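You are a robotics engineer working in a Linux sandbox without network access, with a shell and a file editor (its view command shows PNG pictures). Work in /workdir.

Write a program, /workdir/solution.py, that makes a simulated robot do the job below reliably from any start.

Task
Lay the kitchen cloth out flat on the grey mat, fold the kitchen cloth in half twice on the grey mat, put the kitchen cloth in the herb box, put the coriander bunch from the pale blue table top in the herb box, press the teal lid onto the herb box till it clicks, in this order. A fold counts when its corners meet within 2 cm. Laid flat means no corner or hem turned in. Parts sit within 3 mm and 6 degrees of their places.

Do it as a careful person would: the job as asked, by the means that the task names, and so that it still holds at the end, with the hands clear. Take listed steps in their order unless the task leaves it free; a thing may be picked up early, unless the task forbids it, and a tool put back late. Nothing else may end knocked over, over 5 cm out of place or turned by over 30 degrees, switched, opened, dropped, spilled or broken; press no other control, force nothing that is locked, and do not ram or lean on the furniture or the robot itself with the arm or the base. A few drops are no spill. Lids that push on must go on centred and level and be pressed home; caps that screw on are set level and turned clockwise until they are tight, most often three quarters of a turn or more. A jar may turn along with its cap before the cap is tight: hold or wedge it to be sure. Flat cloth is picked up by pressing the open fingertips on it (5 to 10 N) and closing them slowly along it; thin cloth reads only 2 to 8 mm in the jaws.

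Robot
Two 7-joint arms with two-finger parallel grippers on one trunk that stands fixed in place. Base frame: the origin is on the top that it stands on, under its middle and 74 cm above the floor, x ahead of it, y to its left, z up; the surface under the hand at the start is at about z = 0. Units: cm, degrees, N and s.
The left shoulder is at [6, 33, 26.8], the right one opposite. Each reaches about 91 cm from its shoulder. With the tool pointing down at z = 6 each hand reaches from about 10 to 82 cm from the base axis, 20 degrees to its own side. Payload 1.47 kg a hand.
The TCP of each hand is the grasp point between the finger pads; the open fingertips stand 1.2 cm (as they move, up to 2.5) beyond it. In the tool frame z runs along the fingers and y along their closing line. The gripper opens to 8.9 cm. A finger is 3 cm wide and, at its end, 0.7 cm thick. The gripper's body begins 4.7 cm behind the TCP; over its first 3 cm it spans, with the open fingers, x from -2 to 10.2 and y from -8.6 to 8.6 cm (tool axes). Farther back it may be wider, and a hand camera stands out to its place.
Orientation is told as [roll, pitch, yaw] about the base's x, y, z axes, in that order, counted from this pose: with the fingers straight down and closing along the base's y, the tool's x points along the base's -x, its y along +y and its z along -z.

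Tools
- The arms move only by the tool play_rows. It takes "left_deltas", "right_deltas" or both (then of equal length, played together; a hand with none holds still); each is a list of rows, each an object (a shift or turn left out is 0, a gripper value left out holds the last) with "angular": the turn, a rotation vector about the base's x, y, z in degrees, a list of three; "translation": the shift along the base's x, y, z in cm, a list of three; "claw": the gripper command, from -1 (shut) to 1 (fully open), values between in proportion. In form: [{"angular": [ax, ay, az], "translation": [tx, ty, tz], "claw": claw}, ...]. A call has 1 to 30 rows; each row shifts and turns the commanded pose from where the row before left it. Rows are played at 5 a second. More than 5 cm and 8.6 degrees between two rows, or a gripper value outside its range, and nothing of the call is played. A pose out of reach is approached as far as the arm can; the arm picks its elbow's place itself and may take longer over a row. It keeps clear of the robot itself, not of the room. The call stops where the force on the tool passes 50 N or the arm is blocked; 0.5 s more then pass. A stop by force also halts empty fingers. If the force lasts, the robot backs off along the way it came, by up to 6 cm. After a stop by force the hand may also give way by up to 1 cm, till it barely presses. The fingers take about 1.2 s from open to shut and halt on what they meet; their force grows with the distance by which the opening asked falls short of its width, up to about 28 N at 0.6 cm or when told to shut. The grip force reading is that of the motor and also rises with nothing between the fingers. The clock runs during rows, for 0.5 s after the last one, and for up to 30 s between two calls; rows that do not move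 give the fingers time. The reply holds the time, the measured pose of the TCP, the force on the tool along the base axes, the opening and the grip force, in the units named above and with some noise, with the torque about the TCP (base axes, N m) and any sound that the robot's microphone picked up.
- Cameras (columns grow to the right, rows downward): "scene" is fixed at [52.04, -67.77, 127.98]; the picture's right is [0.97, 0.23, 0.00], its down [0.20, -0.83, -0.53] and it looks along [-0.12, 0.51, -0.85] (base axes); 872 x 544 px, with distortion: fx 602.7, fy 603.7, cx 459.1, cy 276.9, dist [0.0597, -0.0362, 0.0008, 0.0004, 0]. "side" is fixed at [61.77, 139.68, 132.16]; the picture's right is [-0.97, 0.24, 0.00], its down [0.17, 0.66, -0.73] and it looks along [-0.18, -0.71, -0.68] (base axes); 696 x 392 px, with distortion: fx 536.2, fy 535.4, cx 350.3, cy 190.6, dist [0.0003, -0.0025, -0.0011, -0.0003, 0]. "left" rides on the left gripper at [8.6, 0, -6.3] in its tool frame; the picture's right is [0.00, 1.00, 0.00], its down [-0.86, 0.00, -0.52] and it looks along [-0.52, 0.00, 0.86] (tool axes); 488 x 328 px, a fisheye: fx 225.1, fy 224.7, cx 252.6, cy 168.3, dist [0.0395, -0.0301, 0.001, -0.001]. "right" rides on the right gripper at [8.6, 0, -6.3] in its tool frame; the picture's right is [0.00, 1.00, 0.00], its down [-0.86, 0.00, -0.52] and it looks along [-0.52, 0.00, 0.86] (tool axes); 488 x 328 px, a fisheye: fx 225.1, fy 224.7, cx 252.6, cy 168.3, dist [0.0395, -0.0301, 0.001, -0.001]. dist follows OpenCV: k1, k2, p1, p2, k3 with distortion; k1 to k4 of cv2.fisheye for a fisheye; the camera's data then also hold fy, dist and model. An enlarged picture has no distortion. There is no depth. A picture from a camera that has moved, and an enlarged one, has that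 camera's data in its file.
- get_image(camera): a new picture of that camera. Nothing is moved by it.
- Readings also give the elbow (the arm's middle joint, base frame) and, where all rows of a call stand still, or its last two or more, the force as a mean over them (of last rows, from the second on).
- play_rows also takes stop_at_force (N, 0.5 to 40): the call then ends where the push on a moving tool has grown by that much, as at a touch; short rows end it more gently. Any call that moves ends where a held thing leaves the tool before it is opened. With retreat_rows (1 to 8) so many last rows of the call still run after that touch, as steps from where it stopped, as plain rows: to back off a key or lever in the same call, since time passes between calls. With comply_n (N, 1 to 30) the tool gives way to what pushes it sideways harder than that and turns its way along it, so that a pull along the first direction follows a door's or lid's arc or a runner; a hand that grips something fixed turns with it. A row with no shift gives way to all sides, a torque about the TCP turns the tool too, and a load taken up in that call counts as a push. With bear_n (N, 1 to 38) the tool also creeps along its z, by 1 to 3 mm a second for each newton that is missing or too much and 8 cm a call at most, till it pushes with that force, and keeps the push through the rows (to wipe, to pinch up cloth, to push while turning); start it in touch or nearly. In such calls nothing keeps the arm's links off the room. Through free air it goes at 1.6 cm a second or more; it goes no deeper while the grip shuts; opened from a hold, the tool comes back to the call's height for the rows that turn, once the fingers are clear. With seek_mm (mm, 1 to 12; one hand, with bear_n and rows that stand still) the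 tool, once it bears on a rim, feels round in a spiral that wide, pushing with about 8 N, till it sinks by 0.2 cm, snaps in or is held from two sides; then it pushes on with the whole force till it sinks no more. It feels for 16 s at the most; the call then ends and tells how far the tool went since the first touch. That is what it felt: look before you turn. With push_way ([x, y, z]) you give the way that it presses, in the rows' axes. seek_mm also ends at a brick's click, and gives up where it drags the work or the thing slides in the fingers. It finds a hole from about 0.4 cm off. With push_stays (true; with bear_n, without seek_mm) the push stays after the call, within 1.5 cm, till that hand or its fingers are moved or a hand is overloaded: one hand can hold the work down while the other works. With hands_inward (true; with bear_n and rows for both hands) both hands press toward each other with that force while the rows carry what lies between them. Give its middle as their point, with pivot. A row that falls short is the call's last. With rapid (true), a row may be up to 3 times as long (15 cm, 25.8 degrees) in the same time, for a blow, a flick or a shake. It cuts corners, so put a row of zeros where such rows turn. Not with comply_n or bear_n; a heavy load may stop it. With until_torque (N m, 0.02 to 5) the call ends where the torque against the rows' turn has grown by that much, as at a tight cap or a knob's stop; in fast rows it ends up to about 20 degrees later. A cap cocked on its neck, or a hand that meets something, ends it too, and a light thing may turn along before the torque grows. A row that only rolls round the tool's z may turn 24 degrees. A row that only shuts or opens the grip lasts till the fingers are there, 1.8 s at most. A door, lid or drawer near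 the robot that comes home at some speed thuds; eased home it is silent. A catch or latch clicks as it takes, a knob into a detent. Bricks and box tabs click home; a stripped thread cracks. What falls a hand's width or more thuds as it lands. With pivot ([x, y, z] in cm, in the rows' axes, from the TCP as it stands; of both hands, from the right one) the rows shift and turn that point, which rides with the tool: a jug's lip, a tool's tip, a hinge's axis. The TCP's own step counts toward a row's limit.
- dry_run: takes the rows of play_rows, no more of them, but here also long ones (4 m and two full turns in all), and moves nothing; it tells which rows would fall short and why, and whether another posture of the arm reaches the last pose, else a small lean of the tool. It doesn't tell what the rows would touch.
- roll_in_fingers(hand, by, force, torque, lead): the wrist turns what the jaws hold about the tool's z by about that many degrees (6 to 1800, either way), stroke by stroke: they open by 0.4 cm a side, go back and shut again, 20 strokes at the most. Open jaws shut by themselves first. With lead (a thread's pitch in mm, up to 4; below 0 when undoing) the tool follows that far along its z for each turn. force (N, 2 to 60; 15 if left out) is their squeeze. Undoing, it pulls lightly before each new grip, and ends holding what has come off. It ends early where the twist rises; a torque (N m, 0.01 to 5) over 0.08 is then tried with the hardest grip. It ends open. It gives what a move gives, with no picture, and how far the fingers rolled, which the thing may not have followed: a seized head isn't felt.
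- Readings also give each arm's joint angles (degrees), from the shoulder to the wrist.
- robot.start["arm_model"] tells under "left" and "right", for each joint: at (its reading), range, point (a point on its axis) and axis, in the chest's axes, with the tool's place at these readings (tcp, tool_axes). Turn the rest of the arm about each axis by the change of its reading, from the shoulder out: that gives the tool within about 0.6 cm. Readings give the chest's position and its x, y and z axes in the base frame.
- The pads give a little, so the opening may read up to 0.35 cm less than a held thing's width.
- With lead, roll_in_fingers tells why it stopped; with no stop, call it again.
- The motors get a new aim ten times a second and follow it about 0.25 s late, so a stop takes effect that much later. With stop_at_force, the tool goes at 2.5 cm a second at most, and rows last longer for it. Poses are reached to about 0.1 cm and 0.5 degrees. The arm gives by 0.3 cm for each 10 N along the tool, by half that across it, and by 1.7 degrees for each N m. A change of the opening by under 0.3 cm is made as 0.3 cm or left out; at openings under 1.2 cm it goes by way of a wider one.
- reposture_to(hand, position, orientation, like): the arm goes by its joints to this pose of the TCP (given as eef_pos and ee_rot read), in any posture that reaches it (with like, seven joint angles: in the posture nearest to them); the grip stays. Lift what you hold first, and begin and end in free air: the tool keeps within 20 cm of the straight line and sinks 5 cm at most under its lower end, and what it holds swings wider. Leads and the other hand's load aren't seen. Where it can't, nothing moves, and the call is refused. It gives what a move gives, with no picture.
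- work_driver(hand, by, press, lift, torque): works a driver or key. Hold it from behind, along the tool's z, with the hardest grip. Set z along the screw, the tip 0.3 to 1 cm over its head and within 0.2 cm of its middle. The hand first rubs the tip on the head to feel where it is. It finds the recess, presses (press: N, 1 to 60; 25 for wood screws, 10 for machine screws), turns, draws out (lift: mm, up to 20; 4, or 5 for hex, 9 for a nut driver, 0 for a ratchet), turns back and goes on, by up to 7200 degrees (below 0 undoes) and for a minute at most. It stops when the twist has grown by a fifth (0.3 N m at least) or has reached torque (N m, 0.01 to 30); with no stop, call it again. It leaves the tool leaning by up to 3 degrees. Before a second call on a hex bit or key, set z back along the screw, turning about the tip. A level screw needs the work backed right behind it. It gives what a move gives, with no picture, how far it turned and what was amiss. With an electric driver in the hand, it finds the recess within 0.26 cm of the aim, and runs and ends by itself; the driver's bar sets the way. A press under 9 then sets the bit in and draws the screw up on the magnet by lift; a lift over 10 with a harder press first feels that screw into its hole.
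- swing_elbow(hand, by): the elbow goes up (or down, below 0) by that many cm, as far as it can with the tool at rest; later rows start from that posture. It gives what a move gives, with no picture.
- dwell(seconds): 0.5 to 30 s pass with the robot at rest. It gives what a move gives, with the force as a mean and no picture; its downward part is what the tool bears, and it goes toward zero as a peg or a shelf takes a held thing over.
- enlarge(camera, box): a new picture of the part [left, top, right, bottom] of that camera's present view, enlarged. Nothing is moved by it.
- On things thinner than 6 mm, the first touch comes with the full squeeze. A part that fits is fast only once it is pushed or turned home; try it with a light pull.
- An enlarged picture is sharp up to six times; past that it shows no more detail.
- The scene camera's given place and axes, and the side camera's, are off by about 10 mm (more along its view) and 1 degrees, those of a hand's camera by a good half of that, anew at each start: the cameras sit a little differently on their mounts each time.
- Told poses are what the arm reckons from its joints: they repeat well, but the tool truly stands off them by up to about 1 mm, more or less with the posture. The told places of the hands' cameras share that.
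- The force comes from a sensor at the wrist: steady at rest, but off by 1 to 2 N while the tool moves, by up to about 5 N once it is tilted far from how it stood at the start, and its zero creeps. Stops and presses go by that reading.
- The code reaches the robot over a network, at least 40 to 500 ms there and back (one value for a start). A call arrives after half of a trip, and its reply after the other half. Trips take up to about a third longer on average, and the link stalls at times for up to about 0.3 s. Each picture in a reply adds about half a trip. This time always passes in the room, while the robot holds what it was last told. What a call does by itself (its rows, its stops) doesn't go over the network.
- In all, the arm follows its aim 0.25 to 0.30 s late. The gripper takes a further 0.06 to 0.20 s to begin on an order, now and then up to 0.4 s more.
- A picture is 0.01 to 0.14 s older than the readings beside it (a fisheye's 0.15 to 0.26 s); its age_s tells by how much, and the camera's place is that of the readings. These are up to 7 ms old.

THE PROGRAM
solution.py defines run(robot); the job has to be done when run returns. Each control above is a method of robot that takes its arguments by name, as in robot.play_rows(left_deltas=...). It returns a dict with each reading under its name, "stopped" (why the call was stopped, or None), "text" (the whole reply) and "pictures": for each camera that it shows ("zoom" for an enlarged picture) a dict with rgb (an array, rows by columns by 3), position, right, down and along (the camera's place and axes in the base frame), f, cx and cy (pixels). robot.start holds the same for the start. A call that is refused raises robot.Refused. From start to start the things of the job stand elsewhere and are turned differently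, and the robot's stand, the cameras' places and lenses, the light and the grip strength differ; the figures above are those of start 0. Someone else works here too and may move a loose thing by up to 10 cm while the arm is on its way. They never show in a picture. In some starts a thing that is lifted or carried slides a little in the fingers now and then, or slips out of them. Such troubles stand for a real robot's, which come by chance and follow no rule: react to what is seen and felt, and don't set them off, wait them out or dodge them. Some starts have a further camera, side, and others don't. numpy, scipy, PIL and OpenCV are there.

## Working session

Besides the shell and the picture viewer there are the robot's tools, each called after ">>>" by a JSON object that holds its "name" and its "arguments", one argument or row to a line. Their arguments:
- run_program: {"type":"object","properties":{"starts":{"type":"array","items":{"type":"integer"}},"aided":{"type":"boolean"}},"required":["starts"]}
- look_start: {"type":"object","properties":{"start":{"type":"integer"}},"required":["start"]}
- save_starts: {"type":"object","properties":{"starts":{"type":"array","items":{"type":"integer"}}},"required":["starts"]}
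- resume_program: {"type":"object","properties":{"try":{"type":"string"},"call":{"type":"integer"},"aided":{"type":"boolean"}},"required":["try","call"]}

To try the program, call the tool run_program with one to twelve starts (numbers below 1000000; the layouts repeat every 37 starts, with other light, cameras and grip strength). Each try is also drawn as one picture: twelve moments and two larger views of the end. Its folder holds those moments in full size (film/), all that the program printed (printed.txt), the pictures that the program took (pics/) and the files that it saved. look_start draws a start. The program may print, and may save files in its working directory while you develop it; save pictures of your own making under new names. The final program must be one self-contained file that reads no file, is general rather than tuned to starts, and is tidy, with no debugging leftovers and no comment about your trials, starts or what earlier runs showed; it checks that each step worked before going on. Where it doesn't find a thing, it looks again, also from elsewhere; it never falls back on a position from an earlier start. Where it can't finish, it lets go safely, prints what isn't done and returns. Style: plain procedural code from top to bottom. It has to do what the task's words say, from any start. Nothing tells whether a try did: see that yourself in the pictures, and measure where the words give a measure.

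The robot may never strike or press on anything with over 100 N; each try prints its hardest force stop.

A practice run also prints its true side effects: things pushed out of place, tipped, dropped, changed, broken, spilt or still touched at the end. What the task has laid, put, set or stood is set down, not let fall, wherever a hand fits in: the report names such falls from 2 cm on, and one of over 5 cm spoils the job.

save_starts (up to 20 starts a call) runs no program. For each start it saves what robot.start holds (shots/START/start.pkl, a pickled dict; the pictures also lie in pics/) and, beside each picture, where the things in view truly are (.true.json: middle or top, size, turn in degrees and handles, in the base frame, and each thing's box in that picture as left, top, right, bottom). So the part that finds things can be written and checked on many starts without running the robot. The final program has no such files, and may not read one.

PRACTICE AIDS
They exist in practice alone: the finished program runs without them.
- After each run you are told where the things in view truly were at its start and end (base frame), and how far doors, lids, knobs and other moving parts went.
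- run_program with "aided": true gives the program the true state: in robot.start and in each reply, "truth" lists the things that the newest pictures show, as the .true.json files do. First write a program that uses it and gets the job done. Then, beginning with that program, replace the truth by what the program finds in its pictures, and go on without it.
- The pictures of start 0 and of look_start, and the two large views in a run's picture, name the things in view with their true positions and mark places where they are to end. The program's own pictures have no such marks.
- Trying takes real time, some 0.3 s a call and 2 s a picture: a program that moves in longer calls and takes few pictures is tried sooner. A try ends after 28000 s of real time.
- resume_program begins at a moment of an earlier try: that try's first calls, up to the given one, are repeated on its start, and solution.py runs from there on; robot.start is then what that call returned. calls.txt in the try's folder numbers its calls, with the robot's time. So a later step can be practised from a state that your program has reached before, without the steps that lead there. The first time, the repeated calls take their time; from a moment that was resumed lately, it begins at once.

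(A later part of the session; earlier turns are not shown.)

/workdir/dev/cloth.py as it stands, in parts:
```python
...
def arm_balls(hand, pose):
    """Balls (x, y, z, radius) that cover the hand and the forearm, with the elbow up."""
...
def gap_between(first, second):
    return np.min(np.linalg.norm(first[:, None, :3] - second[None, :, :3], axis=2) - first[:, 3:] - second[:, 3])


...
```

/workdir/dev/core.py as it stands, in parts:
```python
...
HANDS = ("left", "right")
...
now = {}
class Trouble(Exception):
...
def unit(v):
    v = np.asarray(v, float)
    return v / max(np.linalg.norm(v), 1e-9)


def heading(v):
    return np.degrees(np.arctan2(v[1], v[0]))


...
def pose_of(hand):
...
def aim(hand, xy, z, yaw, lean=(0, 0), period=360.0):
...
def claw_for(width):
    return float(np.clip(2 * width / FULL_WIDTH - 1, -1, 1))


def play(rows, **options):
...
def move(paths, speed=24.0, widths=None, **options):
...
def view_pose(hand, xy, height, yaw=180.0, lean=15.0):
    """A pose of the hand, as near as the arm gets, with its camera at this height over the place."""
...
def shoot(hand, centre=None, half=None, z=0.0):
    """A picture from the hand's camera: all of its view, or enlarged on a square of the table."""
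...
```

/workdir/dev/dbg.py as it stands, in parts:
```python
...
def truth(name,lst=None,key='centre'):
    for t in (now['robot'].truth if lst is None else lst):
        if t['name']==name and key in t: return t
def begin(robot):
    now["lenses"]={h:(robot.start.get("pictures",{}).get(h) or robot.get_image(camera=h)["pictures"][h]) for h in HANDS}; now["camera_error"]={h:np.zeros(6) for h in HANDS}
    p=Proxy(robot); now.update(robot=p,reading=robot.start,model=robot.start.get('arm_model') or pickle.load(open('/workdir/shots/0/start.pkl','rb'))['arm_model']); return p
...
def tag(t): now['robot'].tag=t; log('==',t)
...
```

View /tmp/m.png

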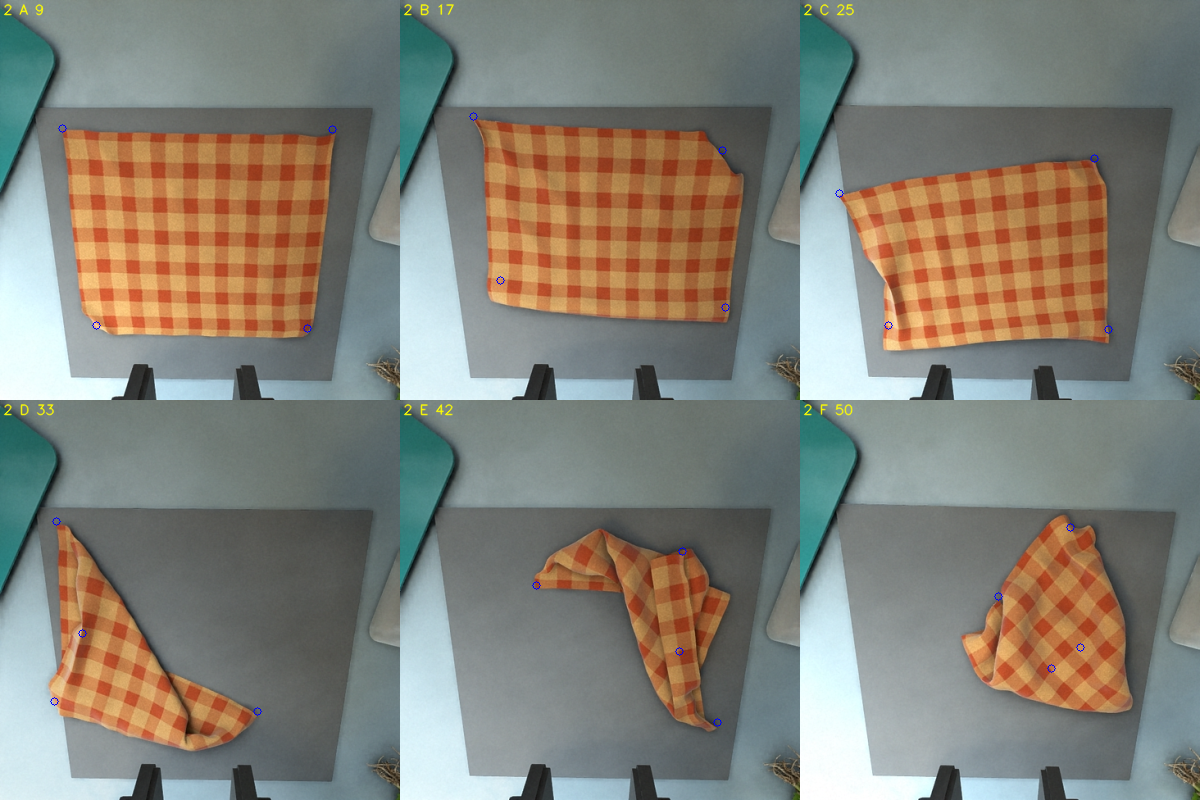

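```bash
cd /workdir; cat runs/009_start2/log.txt | cut -c1-130 | grep -v 'stopped in row' | sed -n 1,100p | sed 's/ q\[.*//'
```

```text
1 dwell w1 t96.1 seconds=0.5
     cloth [[28.6, 2.8, 0.4], [43.7, 5.7, 0.6], [44.0, 32.1, 2.3], [28.3, 34.4, 1.1]] 0.83 top2.3
2 play_rows w4 t101.4 
     l n22 [29.8, 32.9, 3.2] [-1, -1, -135] F[0.3, 0.2, 0.3] w3.17
     r n22 [30.1, 4.3, 3.2] [0, 0, -45] F[0.1, -0.1, -0.2] w3.23
     cloth [[28.6, 2.8, 0.4], [43.7, 5.7, 0.6], [44.0, 32.1, 2.3], [28.2, 34.4, 0.7]] 0.83 top2.3
3 play_rows w16 t109.4 bear_n=6.5
     l n7 [30.0, 32.8, 2.9] [-1, 0, -135] F[0.2, -1.6, 3.4] w0.24
     r n7 [30.2, 4.6, 2.9] [1, 0, -45] F[-0.2, 1.2, 5.5] w0.16
     cloth [[29.8, 4.2, 0.3], [42.6, 6.2, 0.6], [43.4, 32.6, 2.3], [29.4, 33.4, 0.3]] 0.8 top2.3
4 play_rows w22 t112.4 
     l n8 [51.2, 32.0, 27.8] [0, 0, -135] F[0.1, 0.0, -0.1] w0.24
     r n8 [51.4, 3.8, 27.5] [-1, 0, -45] F[-0.1, -0.4, -0.3] w0.16
     cloth [[49.6, 3.5, 24.7], [54.7, 4.9, 1.5], [56.3, 35.4, 4.6], [50.7, 32.3, 24.6]] 0.2 top26.3
5 play_rows w24 t113.7 stop_at_force=2
     l n5 [51.2, 32.2, 27.7] [0, 0, -135] F[0.2, -1.1, 0.2] w0.24
     r n5 [51.4, 3.5, 27.7] [0, 0, -45] F[-0.2, 0.7, -0.3] w0.16
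     cloth [[49.5, 3.4, 24.7], [53.6, 5.0, 1.4], [55.1, 35.6, 4.4], [50.7, 32.6, 24.5]] 0.17 top26.2
6 play_rows w31 t117.5 
     l n12 [28.5, 32.2, 3.2] [-3, -2, -135] F[0.2, 0.2, 0.8] w0.24
     r n12 [28.5, 3.7, 3.2] [0, 0, -45] F[0.2, -0.4, 0.8] w0.16
     cloth [[28.6, 3.7, 0.3], [51.0, 2.8, 1.2], [51.5, 34.4, 0.4], [27.7, 32.7, 0.4]] 0.95 top1.7
7 play_rows w33 t119.0 
     l n1 [28.6, 32.3, 3.2] [-2, -3, -135] F[0.3, 0.2, 0.3] w3.23
     r n1 [28.5, 3.7, 3.2] [0, 0, -45] F[-0.1, -0.6, -0.1] w3.17
     cloth [[26.7, 3.4, 0.4], [51.0, 2.8, 1.2], [51.5, 34.4, 0.4], [26.9, 33.1, 0.4]] 0.96 top1.7
8 play_rows w36 t123.5 
     l n19 [33.4, 17.8, 29.7] [0, 15, 180] F[-0.5, -0.9, 0.2] w3.23
     r n19 [38.0, -9.9, 22.0] [0, 0, 180] F[-0.2, -0.7, -0.3] w3.17
     cloth [[26.4, 3.0, 0.4], [51.0, 2.8, 1.2], [51.5, 34.4, 0.4], [26.9, 33.1, 0.4]] 0.96 top1.6
== A
9 enlarge w38 left A
10 play_rows w41 t128.8 
     l n18 [50.1, 33.0, 3.2] [0, 0, 90] F[0.1, 0.1, 0.4] w3.23
     r n18 [49.8, 4.2, 3.2] [0, 0, -90] F[-0.3, -0.4, -0.3] w3.17
     cloth [[26.4, 3.0, 0.4], [51.1, 2.6, 0.8], [51.5, 34.4, 0.4], [26.9, 33.1, 0.4]] 0.96 top1.6
11 play_rows w48 t132.1 bear_n=6.5
     l n7 [50.2, 33.0, 2.9] [0, 0, 90] F[-1.2, -0.4, 6.8] w0.19
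     r n7 [49.9, 4.5, 3.0] [0, 0, -90] F[-1.3, -0.8, 6.0] w0.16
     cloth [[27.2, 2.2, 0.4], [50.6, 3.1, 0.4], [50.3, 34.1, 0.4], [28.0, 33.3, 0.4]] 0.92 top1.9
12 play_rows w53 t134.5 
     l n8 [27.4, 32.0, 27.7] [0, 0, 90] F[0.2, 0.1, 0.2] w0.19
     r n8 [27.4, 3.8, 27.6] [0, 0, -90] F[-0.1, -0.5, -0.3] w0.13
     cloth [[26.9, 1.9, 1.6], [30.5, 3.1, 25.5], [27.4, 33.1, 25.2], [25.4, 31.6, 1.9]] 0.16 top26.6
13 play_rows w56 t135.8 stop_at_force=2
     l n5 [27.4, 32.5, 27.8] [0, 0, 90] F[0.3, -1.7, 0.0] w0.19
     r n5 [27.4, 3.3, 27.7] [0, 0, -90] F[-0.1, 1.3, -0.4] w0.13
     cloth [[28.4, 1.3, 1.4], [30.9, 3.0, 25.3], [27.5, 33.7, 25.3], [28.2, 31.7, 1.8]] 0.08 top26.3
14 play_rows w64 t139.6 
     l n12 [50.5, 32.5, 3.2] [0, 0, 90] F[0.1, -0.2, 1.7] w0.19
     r n12 [50.4, 3.6, 3.2] [0, 0, -90] F[-0.2, -0.4, 0.1] w0.13
     cloth [[29.5, 0.8, 0.4], [49.7, 3.6, 0.4], [50.5, 33.6, 0.7], [33.6, 31.5, 0.8]] 0.83 top1.9
15 play_rows w65 t141.1 
     l n1 [50.5, 32.5, 3.2] [0, 0, 90] F[0.1, 0.2, 0.2] w3.2
     r n1 [50.4, 3.6, 3.2] [0, 0, -90] F[0.0, -0.8, -0.2] w3.2
     cloth [[29.5, 0.8, 0.4], [48.3, 3.6, 0.4], [52.0, 32.5, 1.6], [33.5, 31.5, 1.1]] 0.84 top2.2
16 play_rows w68 t144.9 
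     l n15 [33.3, 18.0, 29.7] [0, 15, 180] F[0.0, -0.9, 0.1] w3.2
     r n15 [37.9, -10.0, 21.9] [0, 0, -180] F[-0.3, -0.8, -0.6] w3.2
     cloth [[29.5, 0.8, 0.4], [49.0, 3.6, 0.5], [52.2, 32.4, 1.7], [33.5, 31.5, 1.1]] 0.85 top1.9
== B
17 enlarge w70 left B
18 play_rows w72 t148.4 
     l n9 [35.0, 30.2, 3.1] [0, 0, 180] F[0.2, 0.1, 0.6] w3.2
     r n9 [31.1, 2.0, 3.3] [0, 0, -180] F[-0.1, -0.7, -0.1] w3.2
     cloth [[29.4, 0.8, 0.4], [49.0, 3.6, 0.5], [52.2, 32.4, 1.6], [33.4, 31.4, 0.6]] 0.85 top1.9
19 play_rows w82 t153.1 bear_n=6.5
     l n7 [35.0, 30.0, 2.9] [0, 0, 180] F[-0.4, -5.8, 5.9] w0.24
     r n7 [31.2, 2.5, 3.0] [-1, 0, -180] F[0.3, 5.1, 4.9] w0.88
     cloth [[29.7, 1.2, 1.5], [49.0, 3.6, 0.5], [52.5, 32.9, 0.7], [33.3, 30.3, 0.4]] 0.82 top2.4
20 play_rows w87 t155.3 
     l n8 [51.4, 31.6, 27.7] [0, 0, 180] F[0.5, -4.1, 0.5] w0.24
     r n8 [51.2, 4.1, 27.5] [0, 0, -180] F[-0.6, 3.8, -0.4] w0.88
     cloth [[49.7, 2.9, 26.4], [58.3, 7.0, 7.1], [55.2, 35.2, 11.8], [47.9, 33.1, 23.0]] 0.42 top26.9
21 play_rows w89 t156.4 stop_at_force=2
     l n5 [51.4, 31.5, 27.8] [0, 0, 180] F[0.3, -2.7, 0.1] w0.24
     r n5 [51.2, 4.2, 27.5] [0, 0, -180] F[-0.4, 2.2, -0.4] w0.88
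     cloth [[49.7, 3.0, 26.4], [51.7, 7.5, 6.2], [52.5, 36.5, 12.4], [48.2, 33.1, 23.2]] 0.24 top27.0
22 play_rows w94 t159.5 
     l n12 [28.5, 31.8, 3.2] [0, -4, -180] F[0.7, -2.4, 0.4] w0.24
     r n12 [28.8, 4.5, 3.3] [0, 0, 180] F[0.1, 2.1, 1.8] w0.88
     cloth [[27.2, 3.4, 2.2], [47.8, 7.3, 2.2], [44.3, 37.8, 1.0], [26.7, 33.7, 0.4]] 0.8 top2.8
23 play_rows w97 t161.7 
     l n1 [28.5, 31.8, 3.2] [0, -4, 180] F[0.2, 0.3, 0.5] w3.23
     r n1 [28.6, 4.3, 3.1] [0, 0, 180] F[-0.1, -0.6, -0.2] w3.17
     cloth [[26.4, 2.7, 0.7], [47.8, 7.3, 2.2], [44.1, 37.8, 1.0], [26.7, 33.9, 0.4]] 0.83 top2.6
24 play_rows w100 t163.9 
     l n7 [33.3, 18.0, 29.7] [0, 15, -180] F[-0.2, -0.6, 0.0] w3.23
     r n7 [38.0, -10.0, 22.0] [0, 0, -180] F[-0.2, -0.7, -0.2] w3.17
     cloth [[26.4, 2.6, 0.5], [47.8, 7.3, 2.2], [44.1, 37.8, 1.0], [26.7, 33.9, 0.4]] 0.83 top2.6
== C
25 enlarge w101 left C
26 play_rows w105 t170.0 
     l n22 [42.7, 36.4, 3.2] [0, 0, -135] F[0.2, 0.1, 0.3] w2.85
     r n22 [46.4, 8.8, 3.3] [0, 0, -45] F[-0.2, -0.8, -0.2] w2.75
     cloth [[26.4, 2.6, 0.5], [47.6, 7.3, 2.3], [44.1, 37.9, 0.9], [26.7, 33.9, 0.4]] 0.83 top2.6
27 play_rows w110 t173.4 bear_n=6.5
     l n7 [42.9, 36.4, 2.9] [0, 0, -135] F[1.0, -0.6, 5.0] w0.19
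     r n7 [46.5, 8.9, 2.9] [0, 0, -45] F[-1.1, -1.6, 6.7] w0.0
     cloth [[27.9, 2.2, 0.4], [48.8, 7.5, 2.1], [44.4, 37.8, 0.7], [26.7, 33.9, 0.4]] 0.8 top2.1
```

```bash
cd /workdir; cat > solution.py <<'EOF'
import sys; sys.path.insert(0,'/workdir/dev')
from dbg import *
def oc(): return np.array(truth('kitchen cloth')['own_corners'])
STILL={'translation':[0,0,0]}
def slide(ways,w0,w1,n,force,pre=2):
    rows={h:[STILL]*pre+[{'claw':claw_for(w),'translation':[*(u*(w0-w1)/2/n),0]} for w in np.linspace(w0,w1,n+1)[1:]]+[STILL] for h,u in ways.items()}
    play(rows,bear_n=force)
def relay(name,s,deep,width,rel,force,slack=0.3):
    c=oc(); ks=np.argsort(s*c[:,0])[:2]; ks=ks[np.argsort(-c[ks,1])]
    a=dict(zip(HANDS,c[ks,:2])); inw={'left':unit([s,-1.]),'right':unit([s,1.])}
    g={h:aim(h,a[h]+(deep-width/2)*inw[h],3.2,heading(inw[h])+90,period=180) for h in HANDS}
    t=now['reading']['time_s']
    move({h:[np.r_[pose_of(h)[:2],12,pose_of(h)[3:]],np.r_[p[:2],10,p[3:]],p] for h,p in g.items()},widths={h:width for h in g})
    slide(inw,width,0,4,6.5)
    ws=[now['reading'][h+'_width'] for h in HANDS]; t=now['reading']['time_s']-t
    w=pose_of('left')[1]-pose_of('right')[1]
    def at(x,z,w): return [aim(h,[x,18-np.sign(inw[h][1])*w/2],z,g[h][3]) for h in HANDS]
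    def go(P,**k): P=np.array(P); return move({'left':P[:,0],'right':P[:,1]},**k)
    e=29.5 if s>0 else 49.5
    go([at(g['left'][0]+4*s,10,w-.6),at(e+14*s,24,w-.6),at(e+26*s,29,w-.6)])
    go([at(e+26*s,29,w+4)],speed=2.5,stop_at_force=2)
    w2=pose_of('left')[1]-pose_of('right')[1]; F=[now['reading'][h+'_wrist_force'][1] for h in HANDS]; w2-=slack
    go([at(e+18*s,23,w2),at(e+6*s,8,w2),at(e+3*s,4.2,w2),at(e,3.3,w2)],speed=15)
    o1=truth('kitchen cloth')['lies_open']; t2=now['reading']['time_s']
    slide(inw,0,rel,4,force,1); t2=now['reading']['time_s']-t2
    L,R=pose_of('left'),pose_of('right')
    move({'left':[aim('left',L[:2],12,L[3]),view_pose('left',[40,18],38)],'right':[aim('right',R[:2],12,R[3]),aim('right',[38,-10],22,-180)]})
    tag(name); shoot('left',[40,18],20); T=truth('kitchen cloth')
    print(name,s,deep,width,'t%.0f %.0f'%(t,t2),ws,'w %.1f %.1f'%(w,w2),F,o1,T['lies_open'],T['top_z'],oc().tolist())
def run(robot):
    robot=begin(robot)
    now['reading']=robot.dwell(seconds=0.5)
    relay('A',1,3.7,3.2,4.5,3)
    relay('B',-1,3.2,3.2,4.5,3)
    relay('C',1,3.0,2.4,4.0,1.5)
EOF
```

```text
(no output)
```

>>> {"name": "resume_program", "arguments": {
  "try": "006_start2",
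  "call": 30,
  "aided": true
}}

```text
start 2: the program ran to its end; ended at 159 s after 26 calls; force stops 0; side effects: none; picture: runs/010_start2/film.png
truly, at the start (base frame, cm): kitchen cloth middle [22.8, 50.1, 2.0], its own corners [[19.9, 41.9, 0.1], [29.1, 44.3, 0.1], [22.7, 57.7, 2.6], [11.8, 46.4, 0.1]], 27% lying open; grey mat top [36.4, 18.0, 0.3], turned -90.0 degrees; herb box top [40.3, -17.1, 0.4], turned -103.0 degrees; coriander bunch middle [16.9, -13.6, 1.7], turned 44.0 degrees; herb box middle [40.3, -17.1, 3.5], turned -103.0 degrees; herb box lid middle [54.2, 47.3, 1.8], turned 146.0 degrees
truly, at the end (base frame, cm): kitchen cloth middle [39.7, 18.5, 0.5], its own corners [[28.7, 4.2, 0.4], [51.7, 3.1, 0.9], [52.0, 34.9, 0.4], [28.4, 33.5, 0.4]], 97% lying open; grey mat top [36.4, 18.0, 0.3], turned -90.0 degrees; herb box top [45.8, -15.7, 0.4], turned -103.0 degrees; coriander bunch middle [16.9, -13.6, 1.7], turned 44.0 degrees; herb box middle [45.8, -15.7, 3.5], turned -103.0 degrees; herb box lid middle [54.2, 47.3, 1.8], turned 146.0 degrees; rack post middle [40.4, -35.0, 10.1], turned -90.0 degrees; rack post middle [34.4, -35.0, 10.1], turned -90.0 degrees; rack post middle [28.4, -35.0, 10.1], turned -90.0 degrees; rack post middle [22.4, -35.0, 10.1], turned -90.0 degrees; post holder middle [31.4, -35.0, 1.8], turned -90.0 degrees; yellow basket middle [33.4, -49.5, 3.1], turned 0.0 degrees
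A 1 3.7 3.2 t8 2 [0.24, 0.16] w 26.2 28.3 [-0.7, 0.3] 0.92 0.96 1.6 [[28.6, 3.8, 0.4], [52.2, 4.0, 1.3], [49.6, 36.1, 0.4], [25.6, 32.8, 0.4]]
B -1 3.2 3.2 t6 2 [0.19, 0.24] w 27.6 29.9 [-2.1, 1.6] 0.91 0.92 2.0 [[28.0, -0.7, 0.4], [50.0, 2.5, 0.4], [47.5, 32.7, 0.4], [26.0, 30.6, 0.4]]
C 1 3.0 2.4 t8 2 [0.24, 0.16] w 27.0 28.1 [-0.9, 0.3] 0.95 0.97 1.7 [[28.7, 4.2, 0.4], [51.7, 3.1, 0.9], [52.0, 34.9, 0.4], [28.4, 33.5, 0.4]]
```

```bash
cd /workdir; python dev/show.py 010 all 3 440;  cat runs/010_start2/log.txt | cut -c1-130 | grep -v 'stopped in row' | sed -n 1,52p | sed 's/ q\[.*//'
```

```text
1 dwell w1 t96.1 seconds=0.5
     cloth [[28.6, 2.8, 0.4], [43.7, 5.7, 0.6], [44.0, 32.1, 2.3], [28.3, 34.4, 1.1]] 0.83 top2.3
2 play_rows w4 t102.0 
     l n22 [29.8, 32.9, 3.2] [-1, -1, -135] F[0.3, 0.2, 0.2] w3.17
     r n22 [30.2, 4.3, 3.3] [0, 0, -45] F[-0.3, -0.6, -0.2] w3.23
     cloth [[28.6, 2.8, 0.4], [43.7, 5.7, 0.6], [44.0, 32.1, 2.3], [28.2, 34.4, 0.7]] 0.83 top2.3
3 play_rows w8 t104.0 bear_n=6.5
     l n7 [31.1, 31.8, 2.9] [-1, -1, -135] F[-0.6, 1.4, 3.5] w0.24
     r n7 [31.4, 5.5, 2.9] [0, 0, -45] F[-1.5, -1.8, 5.9] w0.16
     cloth [[30.9, 5.1, 0.3], [43.6, 5.7, 0.6], [44.0, 32.1, 2.3], [30.4, 32.3, 0.3]] 0.79 top2.3
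4 play_rows w12 t106.4 
     l n8 [55.4, 30.8, 28.7] [0, 0, -135] F[0.1, 0.0, -0.1] w0.24
     r n8 [55.5, 5.1, 28.6] [1, 0, -45] F[0.0, -0.6, -0.5] w0.16
     cloth [[53.8, 5.0, 25.7], [58.5, 4.7, 2.4], [63.3, 34.6, 6.3], [54.9, 31.1, 25.5]] 0.26 top27.2
5 play_rows w14 t108.2 stop_at_force=2
     l n5 [55.5, 32.3, 29.0] [0, 0, -135] F[0.2, -0.7, 0.1] w0.24
     r n5 [55.6, 3.7, 29.0] [0, 0, -45] F[-0.1, 0.3, -0.3] w0.16
     cloth [[53.8, 3.6, 26.0], [58.5, 4.9, 2.8], [60.2, 35.7, 5.8], [54.9, 32.6, 25.8]] 0.19 top27.5
6 play_rows w21 t111.6 
     l n13 [29.5, 32.2, 3.3] [-1, -1, -135] F[0.4, -0.1, 0.7] w0.24
     r n13 [29.4, 3.8, 3.2] [0, 0, -45] F[0.1, -0.4, 0.4] w0.16
     cloth [[29.3, 3.7, 0.4], [52.2, 4.0, 1.3], [49.6, 36.1, 0.4], [28.7, 32.7, 0.4]] 0.92 top1.9
7 play_rows w23 t113.4 bear_n=3
     l n6 [28.0, 33.8, 3.2] [-1, -1, -135] F[0.2, 0.0, 0.3] w4.45
     r n6 [27.8, 2.2, 3.2] [0, 0, -45] F[-0.1, -0.5, -0.1] w4.51
     cloth [[28.6, 3.8, 0.4], [52.2, 4.0, 1.3], [49.6, 36.1, 0.4], [27.9, 33.4, 0.4]] 0.93 top1.9
8 play_rows w26 t117.9 
     l n19 [33.2, 17.9, 29.8] [0, 15, -180] F[0.1, -1.0, 0.4] w4.45
     r n19 [38.0, -9.9, 22.1] [0, 0, 180] F[-0.4, -0.4, 0.0] w4.51
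     cloth [[28.6, 3.8, 0.4], [52.2, 4.0, 1.3], [49.6, 36.1, 0.4], [25.6, 32.8, 0.4]] 0.96 top1.6
== A
9 enlarge w28 left A
10 play_rows w31 t122.2 
     l n13 [48.4, 35.0, 3.2] [0, 0, 135] F[0.1, 0.0, 0.3] w3.17
     r n13 [51.0, 5.1, 3.2] [0, 0, -135] F[-0.2, -0.6, -0.3] w3.23
     cloth [[28.6, 3.8, 0.4], [52.2, 4.0, 0.7], [49.6, 36.1, 0.4], [25.6, 32.8, 0.4]] 0.96 top1.6
11 play_rows w36 t124.2 bear_n=6.5
     l n7 [47.5, 33.9, 2.9] [0, 0, 135] F[1.5, 1.2, 4.9] w0.19
     r n7 [50.2, 6.3, 2.9] [0, 0, -135] F[0.3, -2.0, 5.9] w0.24
     cloth [[28.6, 3.8, 0.4], [50.2, 6.1, 0.4], [47.8, 33.8, 0.4], [25.5, 32.8, 0.4]] 0.95 top1.5
12 play_rows w44 t126.8 
     l n9 [23.2, 31.4, 28.6] [0, 0, 135] F[0.3, 0.0, 0.0] w0.19
     r n9 [23.3, 4.4, 28.5] [0, 0, -135] F[-0.2, -0.6, -0.4] w0.24
     cloth [[19.4, 0.2, 6.0], [23.3, 4.3, 26.1], [23.5, 31.3, 26.0], [17.5, 30.5, 3.5]] 0.27 top27.2
13 play_rows w49 t128.6 stop_at_force=2
     l n5 [23.4, 33.0, 28.9] [0, 0, 135] F[0.2, -2.1, 0.3] w0.24
     r n5 [23.4, 2.8, 29.0] [0, 0, -135] F[0.0, 1.6, -0.4] w0.24
     cloth [[20.4, -0.1, 6.4], [23.4, 2.8, 26.5], [22.6, 33.6, 25.4], [22.2, 30.1, 3.3]] 0.16 top27.6
14 play_rows w59 t132.1 
     l n13 [49.6, 33.0, 3.2] [0, 0, 135] F[0.4, 0.2, 0.5] w0.0
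     r n13 [49.5, 3.0, 3.1] [0, 0, -135] F[-0.3, -0.6, -0.2] w0.24
     cloth [[28.0, -0.7, 0.4], [49.6, 2.9, 0.7], [47.7, 32.9, 0.4], [26.0, 30.6, 0.4]] 0.91 top2.0
```

View /tmp/m.png

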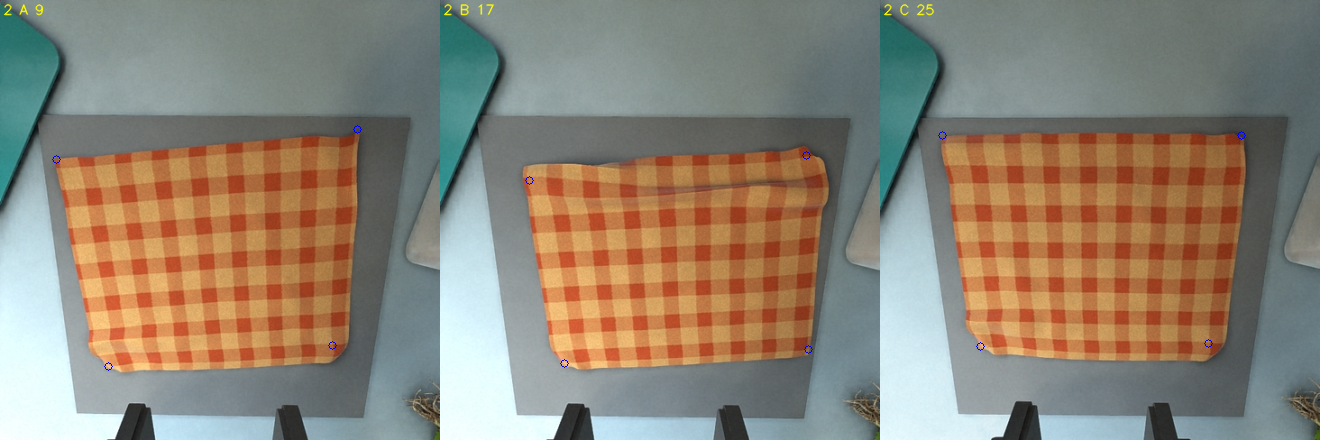

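```bash
cd /workdir; cat > solution.py <<'EOF'
import sys; sys.path.insert(0,'/workdir/dev')
from dbg import *
def oc(): return np.array(truth('kitchen cloth')['own_corners'])
STILL={'translation':[0,0,0]}
def slide(hands,w0,w1,n,force,pre=2):
    rows={h:[STILL]*pre+[{'claw':claw_for(w),'translation':[0,0,0.001]} for w in np.linspace(w0,w1,n+1)[1:]]+[STILL] for h in hands}
    play(rows,bear_n=force)
def relay(name,s,deep,width,rel,force,slack=0.3,twist=0):
    c=oc(); ks=np.argsort(s*c[:,0])[:2]; ks=ks[np.argsort(-c[ks,1])]
    a=dict(zip(HANDS,c[ks,:2])); inw={'left':unit([s,-1.]),'right':unit([s,1.])}
    g={h:aim(h,a[h]+deep*inw[h],3.1,heading(inw[h]),period=180) for h in HANDS}
    t=now['reading']['time_s']
    move({h:[np.r_[pose_of(h)[:2],12,pose_of(h)[3:]],np.r_[p[:2],10,p[3:]],p] for h,p in g.items()},widths={h:width for h in g})
    slide(inw,width,0,4,6.5)
    ws=[now['reading'][h+'_width'] for h in HANDS]; t=now['reading']['time_s']-t
    w=pose_of('left')[1]-pose_of('right')[1]
    def at(x,z,w,tw=twist): return [aim(h,[x,18-np.sign(inw[h][1])*w/2],z,g[h][3]+tw*s*np.sign(inw[h][1])) for h in HANDS]
    def go(P,**k): P=np.array(P); return move({'left':P[:,0],'right':P[:,1]},**k)
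    e=29 if s>0 else 50
    go([at(g['left'][0]+4*s,10,w-.6,0),at(e+14*s,24,w-.6),at(e+26*s,29,w-.6)])
    go([at(e+26*s,29,w+4)],speed=2.5,stop_at_force=2)
    w2=pose_of('left')[1]-pose_of('right')[1]; F=[now['reading'][h+'_wrist_force'][1] for h in HANDS]; w2-=slack
    go([at(e+18*s,23,w2),at(e+6*s,8,w2),at(e+3*s,4.2,w2),at(e,3.0,w2,0)],speed=15)
    o1=truth('kitchen cloth')['lies_open']; t2=now['reading']['time_s']
    if force: slide(inw,0,rel,5,force,3)
    else: play({h:[{'claw':claw_for(rel)}] for h in HANDS})
    t2=now['reading']['time_s']-t2
    L,R=pose_of('left'),pose_of('right')
    move({'left':[aim('left',L[:2],12,L[3]),view_pose('left',[40,18],38)],'right':[aim('right',R[:2],12,R[3]),aim('right',[38,-10],22,-180)]})
    tag(name); shoot('left',[40,18],20); T=truth('kitchen cloth')
    print(name,s,deep,width,'t%.0f %.0f'%(t,t2),ws,'w %.1f %.1f'%(w,w2),F,o1,T['lies_open'],T['top_z'],oc().tolist())
def run(robot):
    robot=begin(robot)
    now['reading']=robot.dwell(seconds=0.5)
    relay('A',1,2.0,2.6,4.5,4)
    relay('B',-1,1.5,2.0,4.5,0)
    relay('C',1,1.5,2.0,4.5,4,0.0)
    relay('D',-1,2.0,2.0,4.5,4,0.0,-20)
EOF
```

```text
(no output)
```

>>> {"name": "resume_program", "arguments": {
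  "try": "006_start2",
  "call": 30,
  "aided": true
}}

```text
start 2: the program ran to its end; ended at 177 s after 34 calls; force stops 2, the hardest at 61 N; side effects: none; picture: runs/011_start2/film.png
truly, at the start (base frame, cm): kitchen cloth middle [22.8, 50.1, 2.0], its own corners [[19.9, 41.9, 0.1], [29.1, 44.3, 0.1], [22.7, 57.7, 2.6], [11.8, 46.4, 0.1]], 27% lying open; grey mat top [36.4, 18.0, 0.3], turned -90.0 degrees; herb box top [40.3, -17.1, 0.4], turned -103.0 degrees; coriander bunch middle [16.9, -13.6, 1.7], turned 44.0 degrees; herb box middle [40.3, -17.1, 3.5], turned -103.0 degrees; herb box lid middle [54.2, 47.3, 1.8], turned 146.0 degrees
truly, at the end (base frame, cm): kitchen cloth middle [48.3, 6.6, 1.2], its own corners [[29.0, 6.7, 0.5], [42.9, 2.6, 0.4], [56.8, 16.5, 0.2], [47.7, 9.9, 0.7]], 32% lying open; grey mat top [36.4, 18.0, 0.3], turned -90.0 degrees; herb box top [45.8, -15.7, 0.4], turned -103.0 degrees; coriander bunch middle [16.9, -13.6, 1.7], turned 44.0 degrees; herb box middle [45.8, -15.7, 3.5], turned -103.0 degrees; herb box lid middle [54.2, 47.3, 1.8], turned 146.0 degrees
A 1 2.0 2.6 t7 4 [0.13, 0.19] w 28.6 29.1 [0.0, -0.7] 0.3 0.31 4.7 [[27.9, 1.8, 1.3], [42.9, 2.6, 0.4], [56.4, 16.5, 0.2], [47.2, 10.4, 0.9]]
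B -1 1.5 2.0 t9 2 [0.0, 0.0] w 13.2 16.7 [0.1, -0.6] 0.32 0.32 3.7 [[30.0, 5.6, 0.4], [43.8, 1.6, 0.5], [56.5, 16.6, 0.2], [47.7, 9.1, 0.7]]
C 1 1.5 2.0 t11 4 [0.0, 0.0] w 1.7 1.6 [-0.8, 0.0] 0.32 0.32 3.8 [[29.0, 6.7, 0.5], [42.9, 2.6, 0.4], [56.8, 16.5, 0.2], [47.7, 9.9, 0.7]]
D -1 2.0 2.0 t5 4 [0.0, 0.0] w 0.9 0.5 [-0.3, -0.5] 0.32 0.32 3.8 [[29.0, 6.7, 0.5], [42.9, 2.6, 0.4], [56.8, 16.5, 0.2], [47.7, 9.9, 0.7]]
```

```bash
cd /workdir; python dev/show.py 011 all 4 400;  cat runs/011_start2/log.txt | cut -c1-130 | grep -v 'stopped in row' | sed -n 1,32p | sed 's/ q\[.*//'
```

```text
1 dwell w1 t96.1 seconds=0.5
     cloth [[28.6, 2.8, 0.4], [43.7, 5.7, 0.6], [44.0, 32.1, 2.3], [28.3, 34.4, 1.1]] 0.83 top2.3
2 play_rows w6 t100.2 
     l n13 [29.6, 33.0, 3.1] [1, -1, 135] F[0.2, 0.3, 0.2] w2.56
     r n13 [30.1, 4.1, 3.0] [0, 0, -135] F[-0.4, -0.6, -0.2] w2.64
     cloth [[28.7, 2.7, 0.4], [43.7, 5.7, 0.6], [44.0, 32.1, 2.3], [28.2, 34.3, 0.9]] 0.83 top2.3
3 play_rows w16 t103.2 bear_n=6.5
     l n7 [29.8, 33.0, 3.0] [0, -1, 135] F[0.5, -0.4, 2.1] w0.13
     r n7 [30.3, 4.4, 2.9] [0, 0, -135] F[-0.5, -0.1, 5.3] w0.19
     cloth [[28.9, 3.0, 1.4], [43.4, 5.7, 0.6], [43.9, 32.1, 2.5], [27.9, 34.4, 0.4]] 0.78 top2.5
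4 play_rows w26 t106.2 
     l n8 [54.9, 32.0, 28.7] [0, 0, 135] F[-0.1, 0.1, 0.1] w0.08
     r n8 [54.7, 3.9, 28.7] [0, -1, -135] F[-0.1, -0.5, -0.1] w0.19
     cloth [[53.4, 2.5, 27.3], [60.6, 2.9, 5.1], [58.5, 33.7, 4.5], [54.0, 33.7, 25.7]] 0.22 top27.3
5 play_rows w32 t107.6 stop_at_force=2
     l n5 [54.9, 32.6, 28.8] [0, 0, 135] F[0.6, 0.0, 0.7] w0.0
     r n5 [54.8, 3.2, 28.8] [0, 0, -135] F[-0.1, -0.7, -0.4] w0.19
     cloth [[53.5, 1.9, 27.4], [60.8, -3.5, 7.3], [54.9, 17.3, 0.4], [50.9, 10.0, 2.0]] 0.18 top27.4
6 play_rows w44 t110.8 
     l n13 [28.9, 32.5, 2.9] [2, -2, 135] F[0.4, 0.3, 0.1] w0.0
     r n13 [29.1, 3.5, 3.1] [0, 1, -135] F[1.0, -0.2, 2.8] w0.24
     cloth [[27.9, 2.2, 1.6], [42.9, 2.7, 0.4], [56.4, 16.5, 0.2], [47.2, 10.4, 0.9]] 0.3 top4.7
7 play_rows w55 t115.1 bear_n=4
     l n9 [29.0, 32.5, 2.6] [2, -2, 135] F[-0.4, 0.3, 3.6] w4.61
     r n9 [29.0, 3.4, 2.8] [1, 0, -135] F[-0.8, -1.3, 3.7] w4.51
     cloth [[28.4, 1.5, 1.2], [42.9, 2.6, 0.4], [56.4, 16.5, 0.2], [47.2, 10.4, 0.9]] 0.3 top4.7
8 play_rows w60 t118.5 
     l n10 [33.3, 18.0, 29.6] [0, 15, 180] F[-0.3, -0.8, -0.1] w4.56
     r n10 [38.0, -9.9, 21.8] [0, 0, -180] F[-0.3, -0.5, -0.1] w4.48
     cloth [[27.9, 1.8, 1.3], [42.9, 2.6, 0.4], [56.4, 16.5, 0.2], [47.2, 10.4, 0.9]] 0.31 top4.7
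== A
9 enlarge w62 left A
```

View /tmp/m.png

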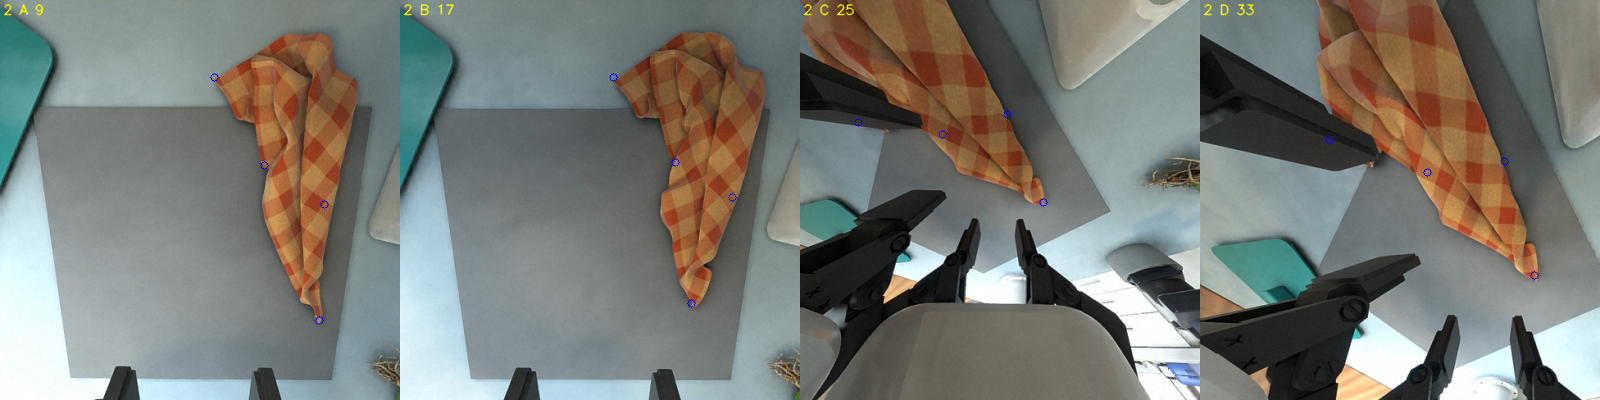

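```bash
cd /workdir; cat > dev/exp.py <<'EOF'
from dbg import *
from cloth import *
def oc(): return np.array(truth('kitchen cloth')['own_corners'])
STILL={'translation':[0,0,0]}
def widths(hs): return [now['reading'][h+'_width'] for h in hs]
def pinch(g,width,force=6.5):
    if len(g)==2 and gap_between(*[arm_balls(h,g[h]) for h in HANDS])<0: raise Trouble('close')
    move({h:[np.r_[pose_of(h)[:2],max(12,pose_of(h)[2]),pose_of(h)[3:]],np.r_[p[:2],10,p[3:]],p] for h,p in g.items()},widths={h:width for h in g})
    play({h:[STILL]*3+[{'claw':claw_for(w),'translation':[0,0,0.001]} for w in np.linspace(width,0,5)[1:]]+[STILL] for h in g},bear_n=force)
    return widths(g)
def report(name,*a):
    T=truth('kitchen cloth'); print(name,*a,T['lies_open'],T['top_z'],oc().tolist())
def look(name,xy=(40,18),half=20):
    L,R=pose_of('left'),pose_of('right')
    move({'left':[aim('left',L[:2],max(12,L[2]),L[3]),view_pose('left',xy,38)],'right':[aim('right',R[:2],max(12,R[2]),R[3]),aim('right',[38,-10],22,-180)]})
    tag(name); shoot('left',xy,half); report(name)
EOF
cat > solution.py <<'EOF'
import sys; sys.path.insert(0,'/workdir/dev')
from exp import *
def run(robot):
    robot=begin(robot)
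    now['reading']=robot.dwell(seconds=0.5)
    xm=51.9-12.5
    g={'left':aim('left',[xm,34.8-1.8],3.1,-270),'right':aim('right',[xm,3.0+1.8],3.1,-90)}
    print(pinch(g,3.5))
    def go(P,**k): return move({h:[aim(h,[x,g[h][1]],z,g[h][3]) for x,z in P] for h in HANDS},**k)
    go([(xm,12),(xm-2,17)],speed=12); report('hang',widths(HANDS))
    tag('hang'); robot.enlarge(camera='scene',box=[250,100,650,400])
    go([(xm+3,13),(xm+9,6),(xm+12,3.3)],speed=12); report('laid',widths(HANDS))
    play({h:[{'claw':claw_for(2)}] for h in HANDS})
    look('f1')
    c=oc(); x=(c[:,0].mean()+xm+13)/2; ym=c[:,1].mean()
    g={'left':aim('left',[x,ym],3.3,-180)}
    print(pinch(g,5.5,9))
    def go(P,**k): return move({'left':[aim('left',[x,y],z,-180) for y,z in P]},**k)
    go([(ym,12),(ym-2,20)],speed=12); report('hang',widths(g))
    tag('hang'); robot.enlarge(camera='scene',box=[250,100,650,400])
    go([(ym+3,16),(ym+11,6),(ym+14,3.5)],speed=12); report('laid',widths(g))
    play({h:[{'claw':claw_for(2)}] for h in g})
    look('f2')
EOF
```

```text
(no output)
```

>>> {"name": "resume_program", "arguments": {
  "try": "010_start2",
  "call": 25,
  "aided": true
}}

```text
start 2: the program ran to its end; ended at 124 s after 19 calls; force stops 0; side effects: none; picture: runs/012_start2/film.png
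truly, at the start (base frame, cm): kitchen cloth middle [22.8, 50.1, 2.0], its own corners [[19.9, 41.9, 0.1], [29.1, 44.3, 0.1], [22.7, 57.7, 2.6], [11.8, 46.4, 0.1]], 27% lying open; grey mat top [36.4, 18.0, 0.3], turned -90.0 degrees; herb box top [40.3, -17.1, 0.4], turned -103.0 degrees; coriander bunch middle [16.9, -13.6, 1.7], turned 44.0 degrees; herb box middle [40.3, -17.1, 3.5], turned -103.0 degrees; herb box lid middle [54.2, 47.3, 1.8], turned 146.0 degrees
truly, at the end (base frame, cm): kitchen cloth middle [25.4, 19.7, 1.4], its own corners [[24.2, 4.2, 1.1], [19.1, 6.0, 0.4], [15.2, 31.8, 0.4], [23.2, 33.9, 0.7]], 41% lying open; grey mat top [36.4, 18.0, 0.3], turned -90.0 degrees; herb box top [40.3, -17.1, 0.4], turned -103.0 degrees; coriander bunch middle [16.9, -13.6, 1.7], turned 44.0 degrees; herb box middle [40.3, -17.1, 3.5], turned -103.0 degrees; herb box lid middle [54.2, 47.3, 1.8], turned 146.0 degrees; rack post middle [40.4, -35.0, 10.1], turned -90.0 degrees; rack post middle [34.4, -35.0, 10.1], turned -90.0 degrees; rack post middle [28.4, -35.0, 10.1], turned -90.0 degrees; rack post middle [22.4, -35.0, 10.1], turned -90.0 degrees; post holder middle [31.4, -35.0, 1.8], turned -90.0 degrees; yellow basket middle [33.4, -49.5, 3.1], turned 0.0 degrees
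[0.0, 0.0]
hang [0.0, 0.0] 0.41 4.4 [[24.2, 4.2, 1.1], [19.1, 6.0, 0.4], [15.2, 31.8, 0.4], [23.2, 33.9, 0.7]]
laid [0.0, 0.0] 0.41 4.4 [[24.2, 4.2, 1.1], [19.1, 6.0, 0.4], [15.2, 31.8, 0.4], [23.2, 33.9, 0.7]]
f1 0.41 4.4 [[24.2, 4.2, 1.1], [19.1, 6.0, 0.4], [15.2, 31.8, 0.4], [23.2, 33.9, 0.7]]
[0.0]
hang [0.0] 0.41 4.4 [[24.2, 4.2, 1.1], [19.1, 6.0, 0.4], [15.2, 31.8, 0.4], [23.2, 33.9, 0.7]]
laid [0.0] 0.41 4.4 [[24.2, 4.2, 1.1], [19.1, 6.0, 0.4], [15.2, 31.8, 0.4], [23.2, 33.9, 0.7]]
f2 0.41 4.4 [[24.2, 4.2, 1.1], [19.1, 6.0, 0.4], [15.2, 31.8, 0.4], [23.2, 33.9, 0.7]]
```

```bash
cd /workdir; python dev/show.py 012 all 4 400
```

```text
(no output)
```

View /tmp/m.png

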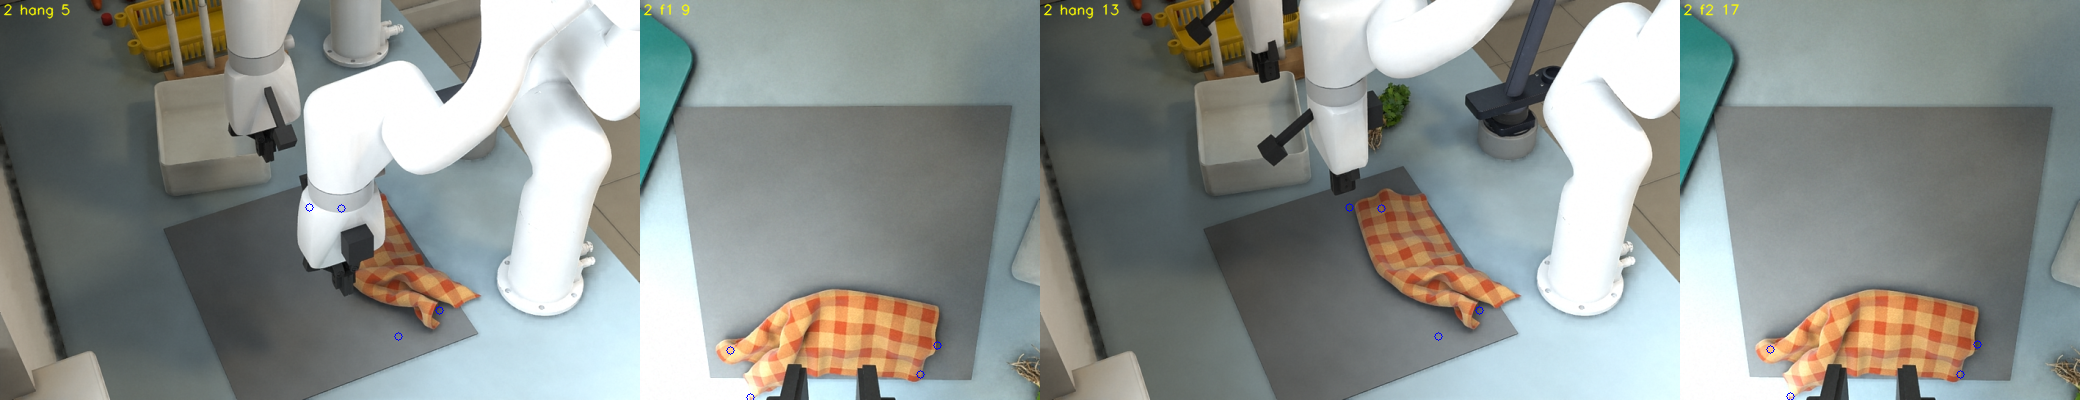

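```bash
cd /workdir; cut -c1-80 runs/010_start2/calls.txt | sed -n '1,3p;28,34p;52,60p'; head -3 runs/012_start2/log.txt
```

```text
1 4.0 s reposture_to
2 8.2 s reposture_to
3 8.4 s get_image
28 91.5 s play_rows
29 94.6 s play_rows
30 94.7 s get_image
31 94.9 s get_image
32 96.1 s dwell
33 102.0 s play_rows
34 104.0 s play_rows
52 148.9 s play_rows
53 152.9 s play_rows
54 154.8 s play_rows
55 159.2 s play_rows
56 159.4 s enlarge
1 dwell w3 t84.3 seconds=0.5
     cloth [[21.9, 3.0, 4.7], [19.8, 6.9, 24.5], [20.2, 29.0, 25.5], [22.3, 32.5, 3.3]] 0.22 top25.5
2 play_rows w10 t88.4 
```

>>> {"name": "resume_program", "arguments": {
  "try": "010_start2",
  "call": 56,
  "aided": true
}}

```text
start 2: the program ran to its end; ended at 195 s after 19 calls; force stops 0; side effects: none; picture: runs/013_start2/film.png
truly, at the start (base frame, cm): kitchen cloth middle [22.8, 50.1, 2.0], its own corners [[19.9, 41.9, 0.1], [29.1, 44.3, 0.1], [22.7, 57.7, 2.6], [11.8, 46.4, 0.1]], 27% lying open; grey mat top [36.4, 18.0, 0.3], turned -90.0 degrees; herb box top [40.3, -17.1, 0.4], turned -103.0 degrees; coriander bunch middle [16.9, -13.6, 1.7], turned 44.0 degrees; herb box middle [40.3, -17.1, 3.5], turned -103.0 degrees; herb box lid middle [54.2, 47.3, 1.8], turned 146.0 degrees
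truly, at the end (base frame, cm): kitchen cloth middle [48.3, 24.7, 1.7], its own corners [[39.5, 20.0, 0.4], [52.2, 14.2, 0.4], [50.4, 25.1, 0.4], [44.5, 21.8, 0.4]], 30% lying open; grey mat top [36.4, 18.0, 0.3], turned -90.0 degrees; herb box top [45.8, -15.7, 0.4], turned -103.0 degrees; coriander bunch middle [16.9, -13.6, 1.7], turned 44.0 degrees; herb box middle [45.8, -15.7, 3.5], turned -103.0 degrees; herb box lid middle [54.2, 47.3, 1.8], turned 146.0 degrees; rack post middle [40.4, -35.0, 10.1], turned -90.0 degrees; rack post middle [34.4, -35.0, 10.1], turned -90.0 degrees; rack post middle [28.4, -35.0, 10.1], turned -90.0 degrees; rack post middle [22.4, -35.0, 10.1], turned -90.0 degrees; post holder middle [31.4, -35.0, 1.8], turned -90.0 degrees; yellow basket middle [33.4, -49.5, 3.1], turned 0.0 degrees
[0.24, 0.24]
hang [0.24, 0.24] 0.1 15.6 [[37.8, 2.8, 3.4], [38.2, 2.9, 3.5], [36.1, 34.7, 3.6], [36.8, 33.5, 3.7]]
laid [0.24, 0.24] 0.45 3.0 [[41.0, 3.0, 0.4], [43.3, 3.1, 1.1], [42.4, 35.1, 1.3], [41.9, 33.5, 1.0]]
f1 0.49 3.3 [[41.3, 3.1, 0.4], [43.9, 3.6, 1.4], [42.3, 35.2, 0.9], [41.7, 33.6, 0.5]]
[0.96]
hang [0.88] 0.13 18.8 [[40.4, 16.0, 3.3], [45.5, 9.3, 1.3], [50.5, 24.9, 1.3], [43.7, 18.1, 3.4]]
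laid [0.88] 0.29 5.4 [[39.7, 20.1, 0.4], [52.1, 14.3, 0.4], [50.4, 25.1, 0.4], [44.5, 21.8, 0.4]]
f2 0.3 5.3 [[39.5, 20.0, 0.4], [52.2, 14.2, 0.4], [50.4, 25.1, 0.4], [44.5, 21.8, 0.4]]
```

```bash
cd /workdir; python dev/show.py 013 all 4 330
```

```text
(no output)
```

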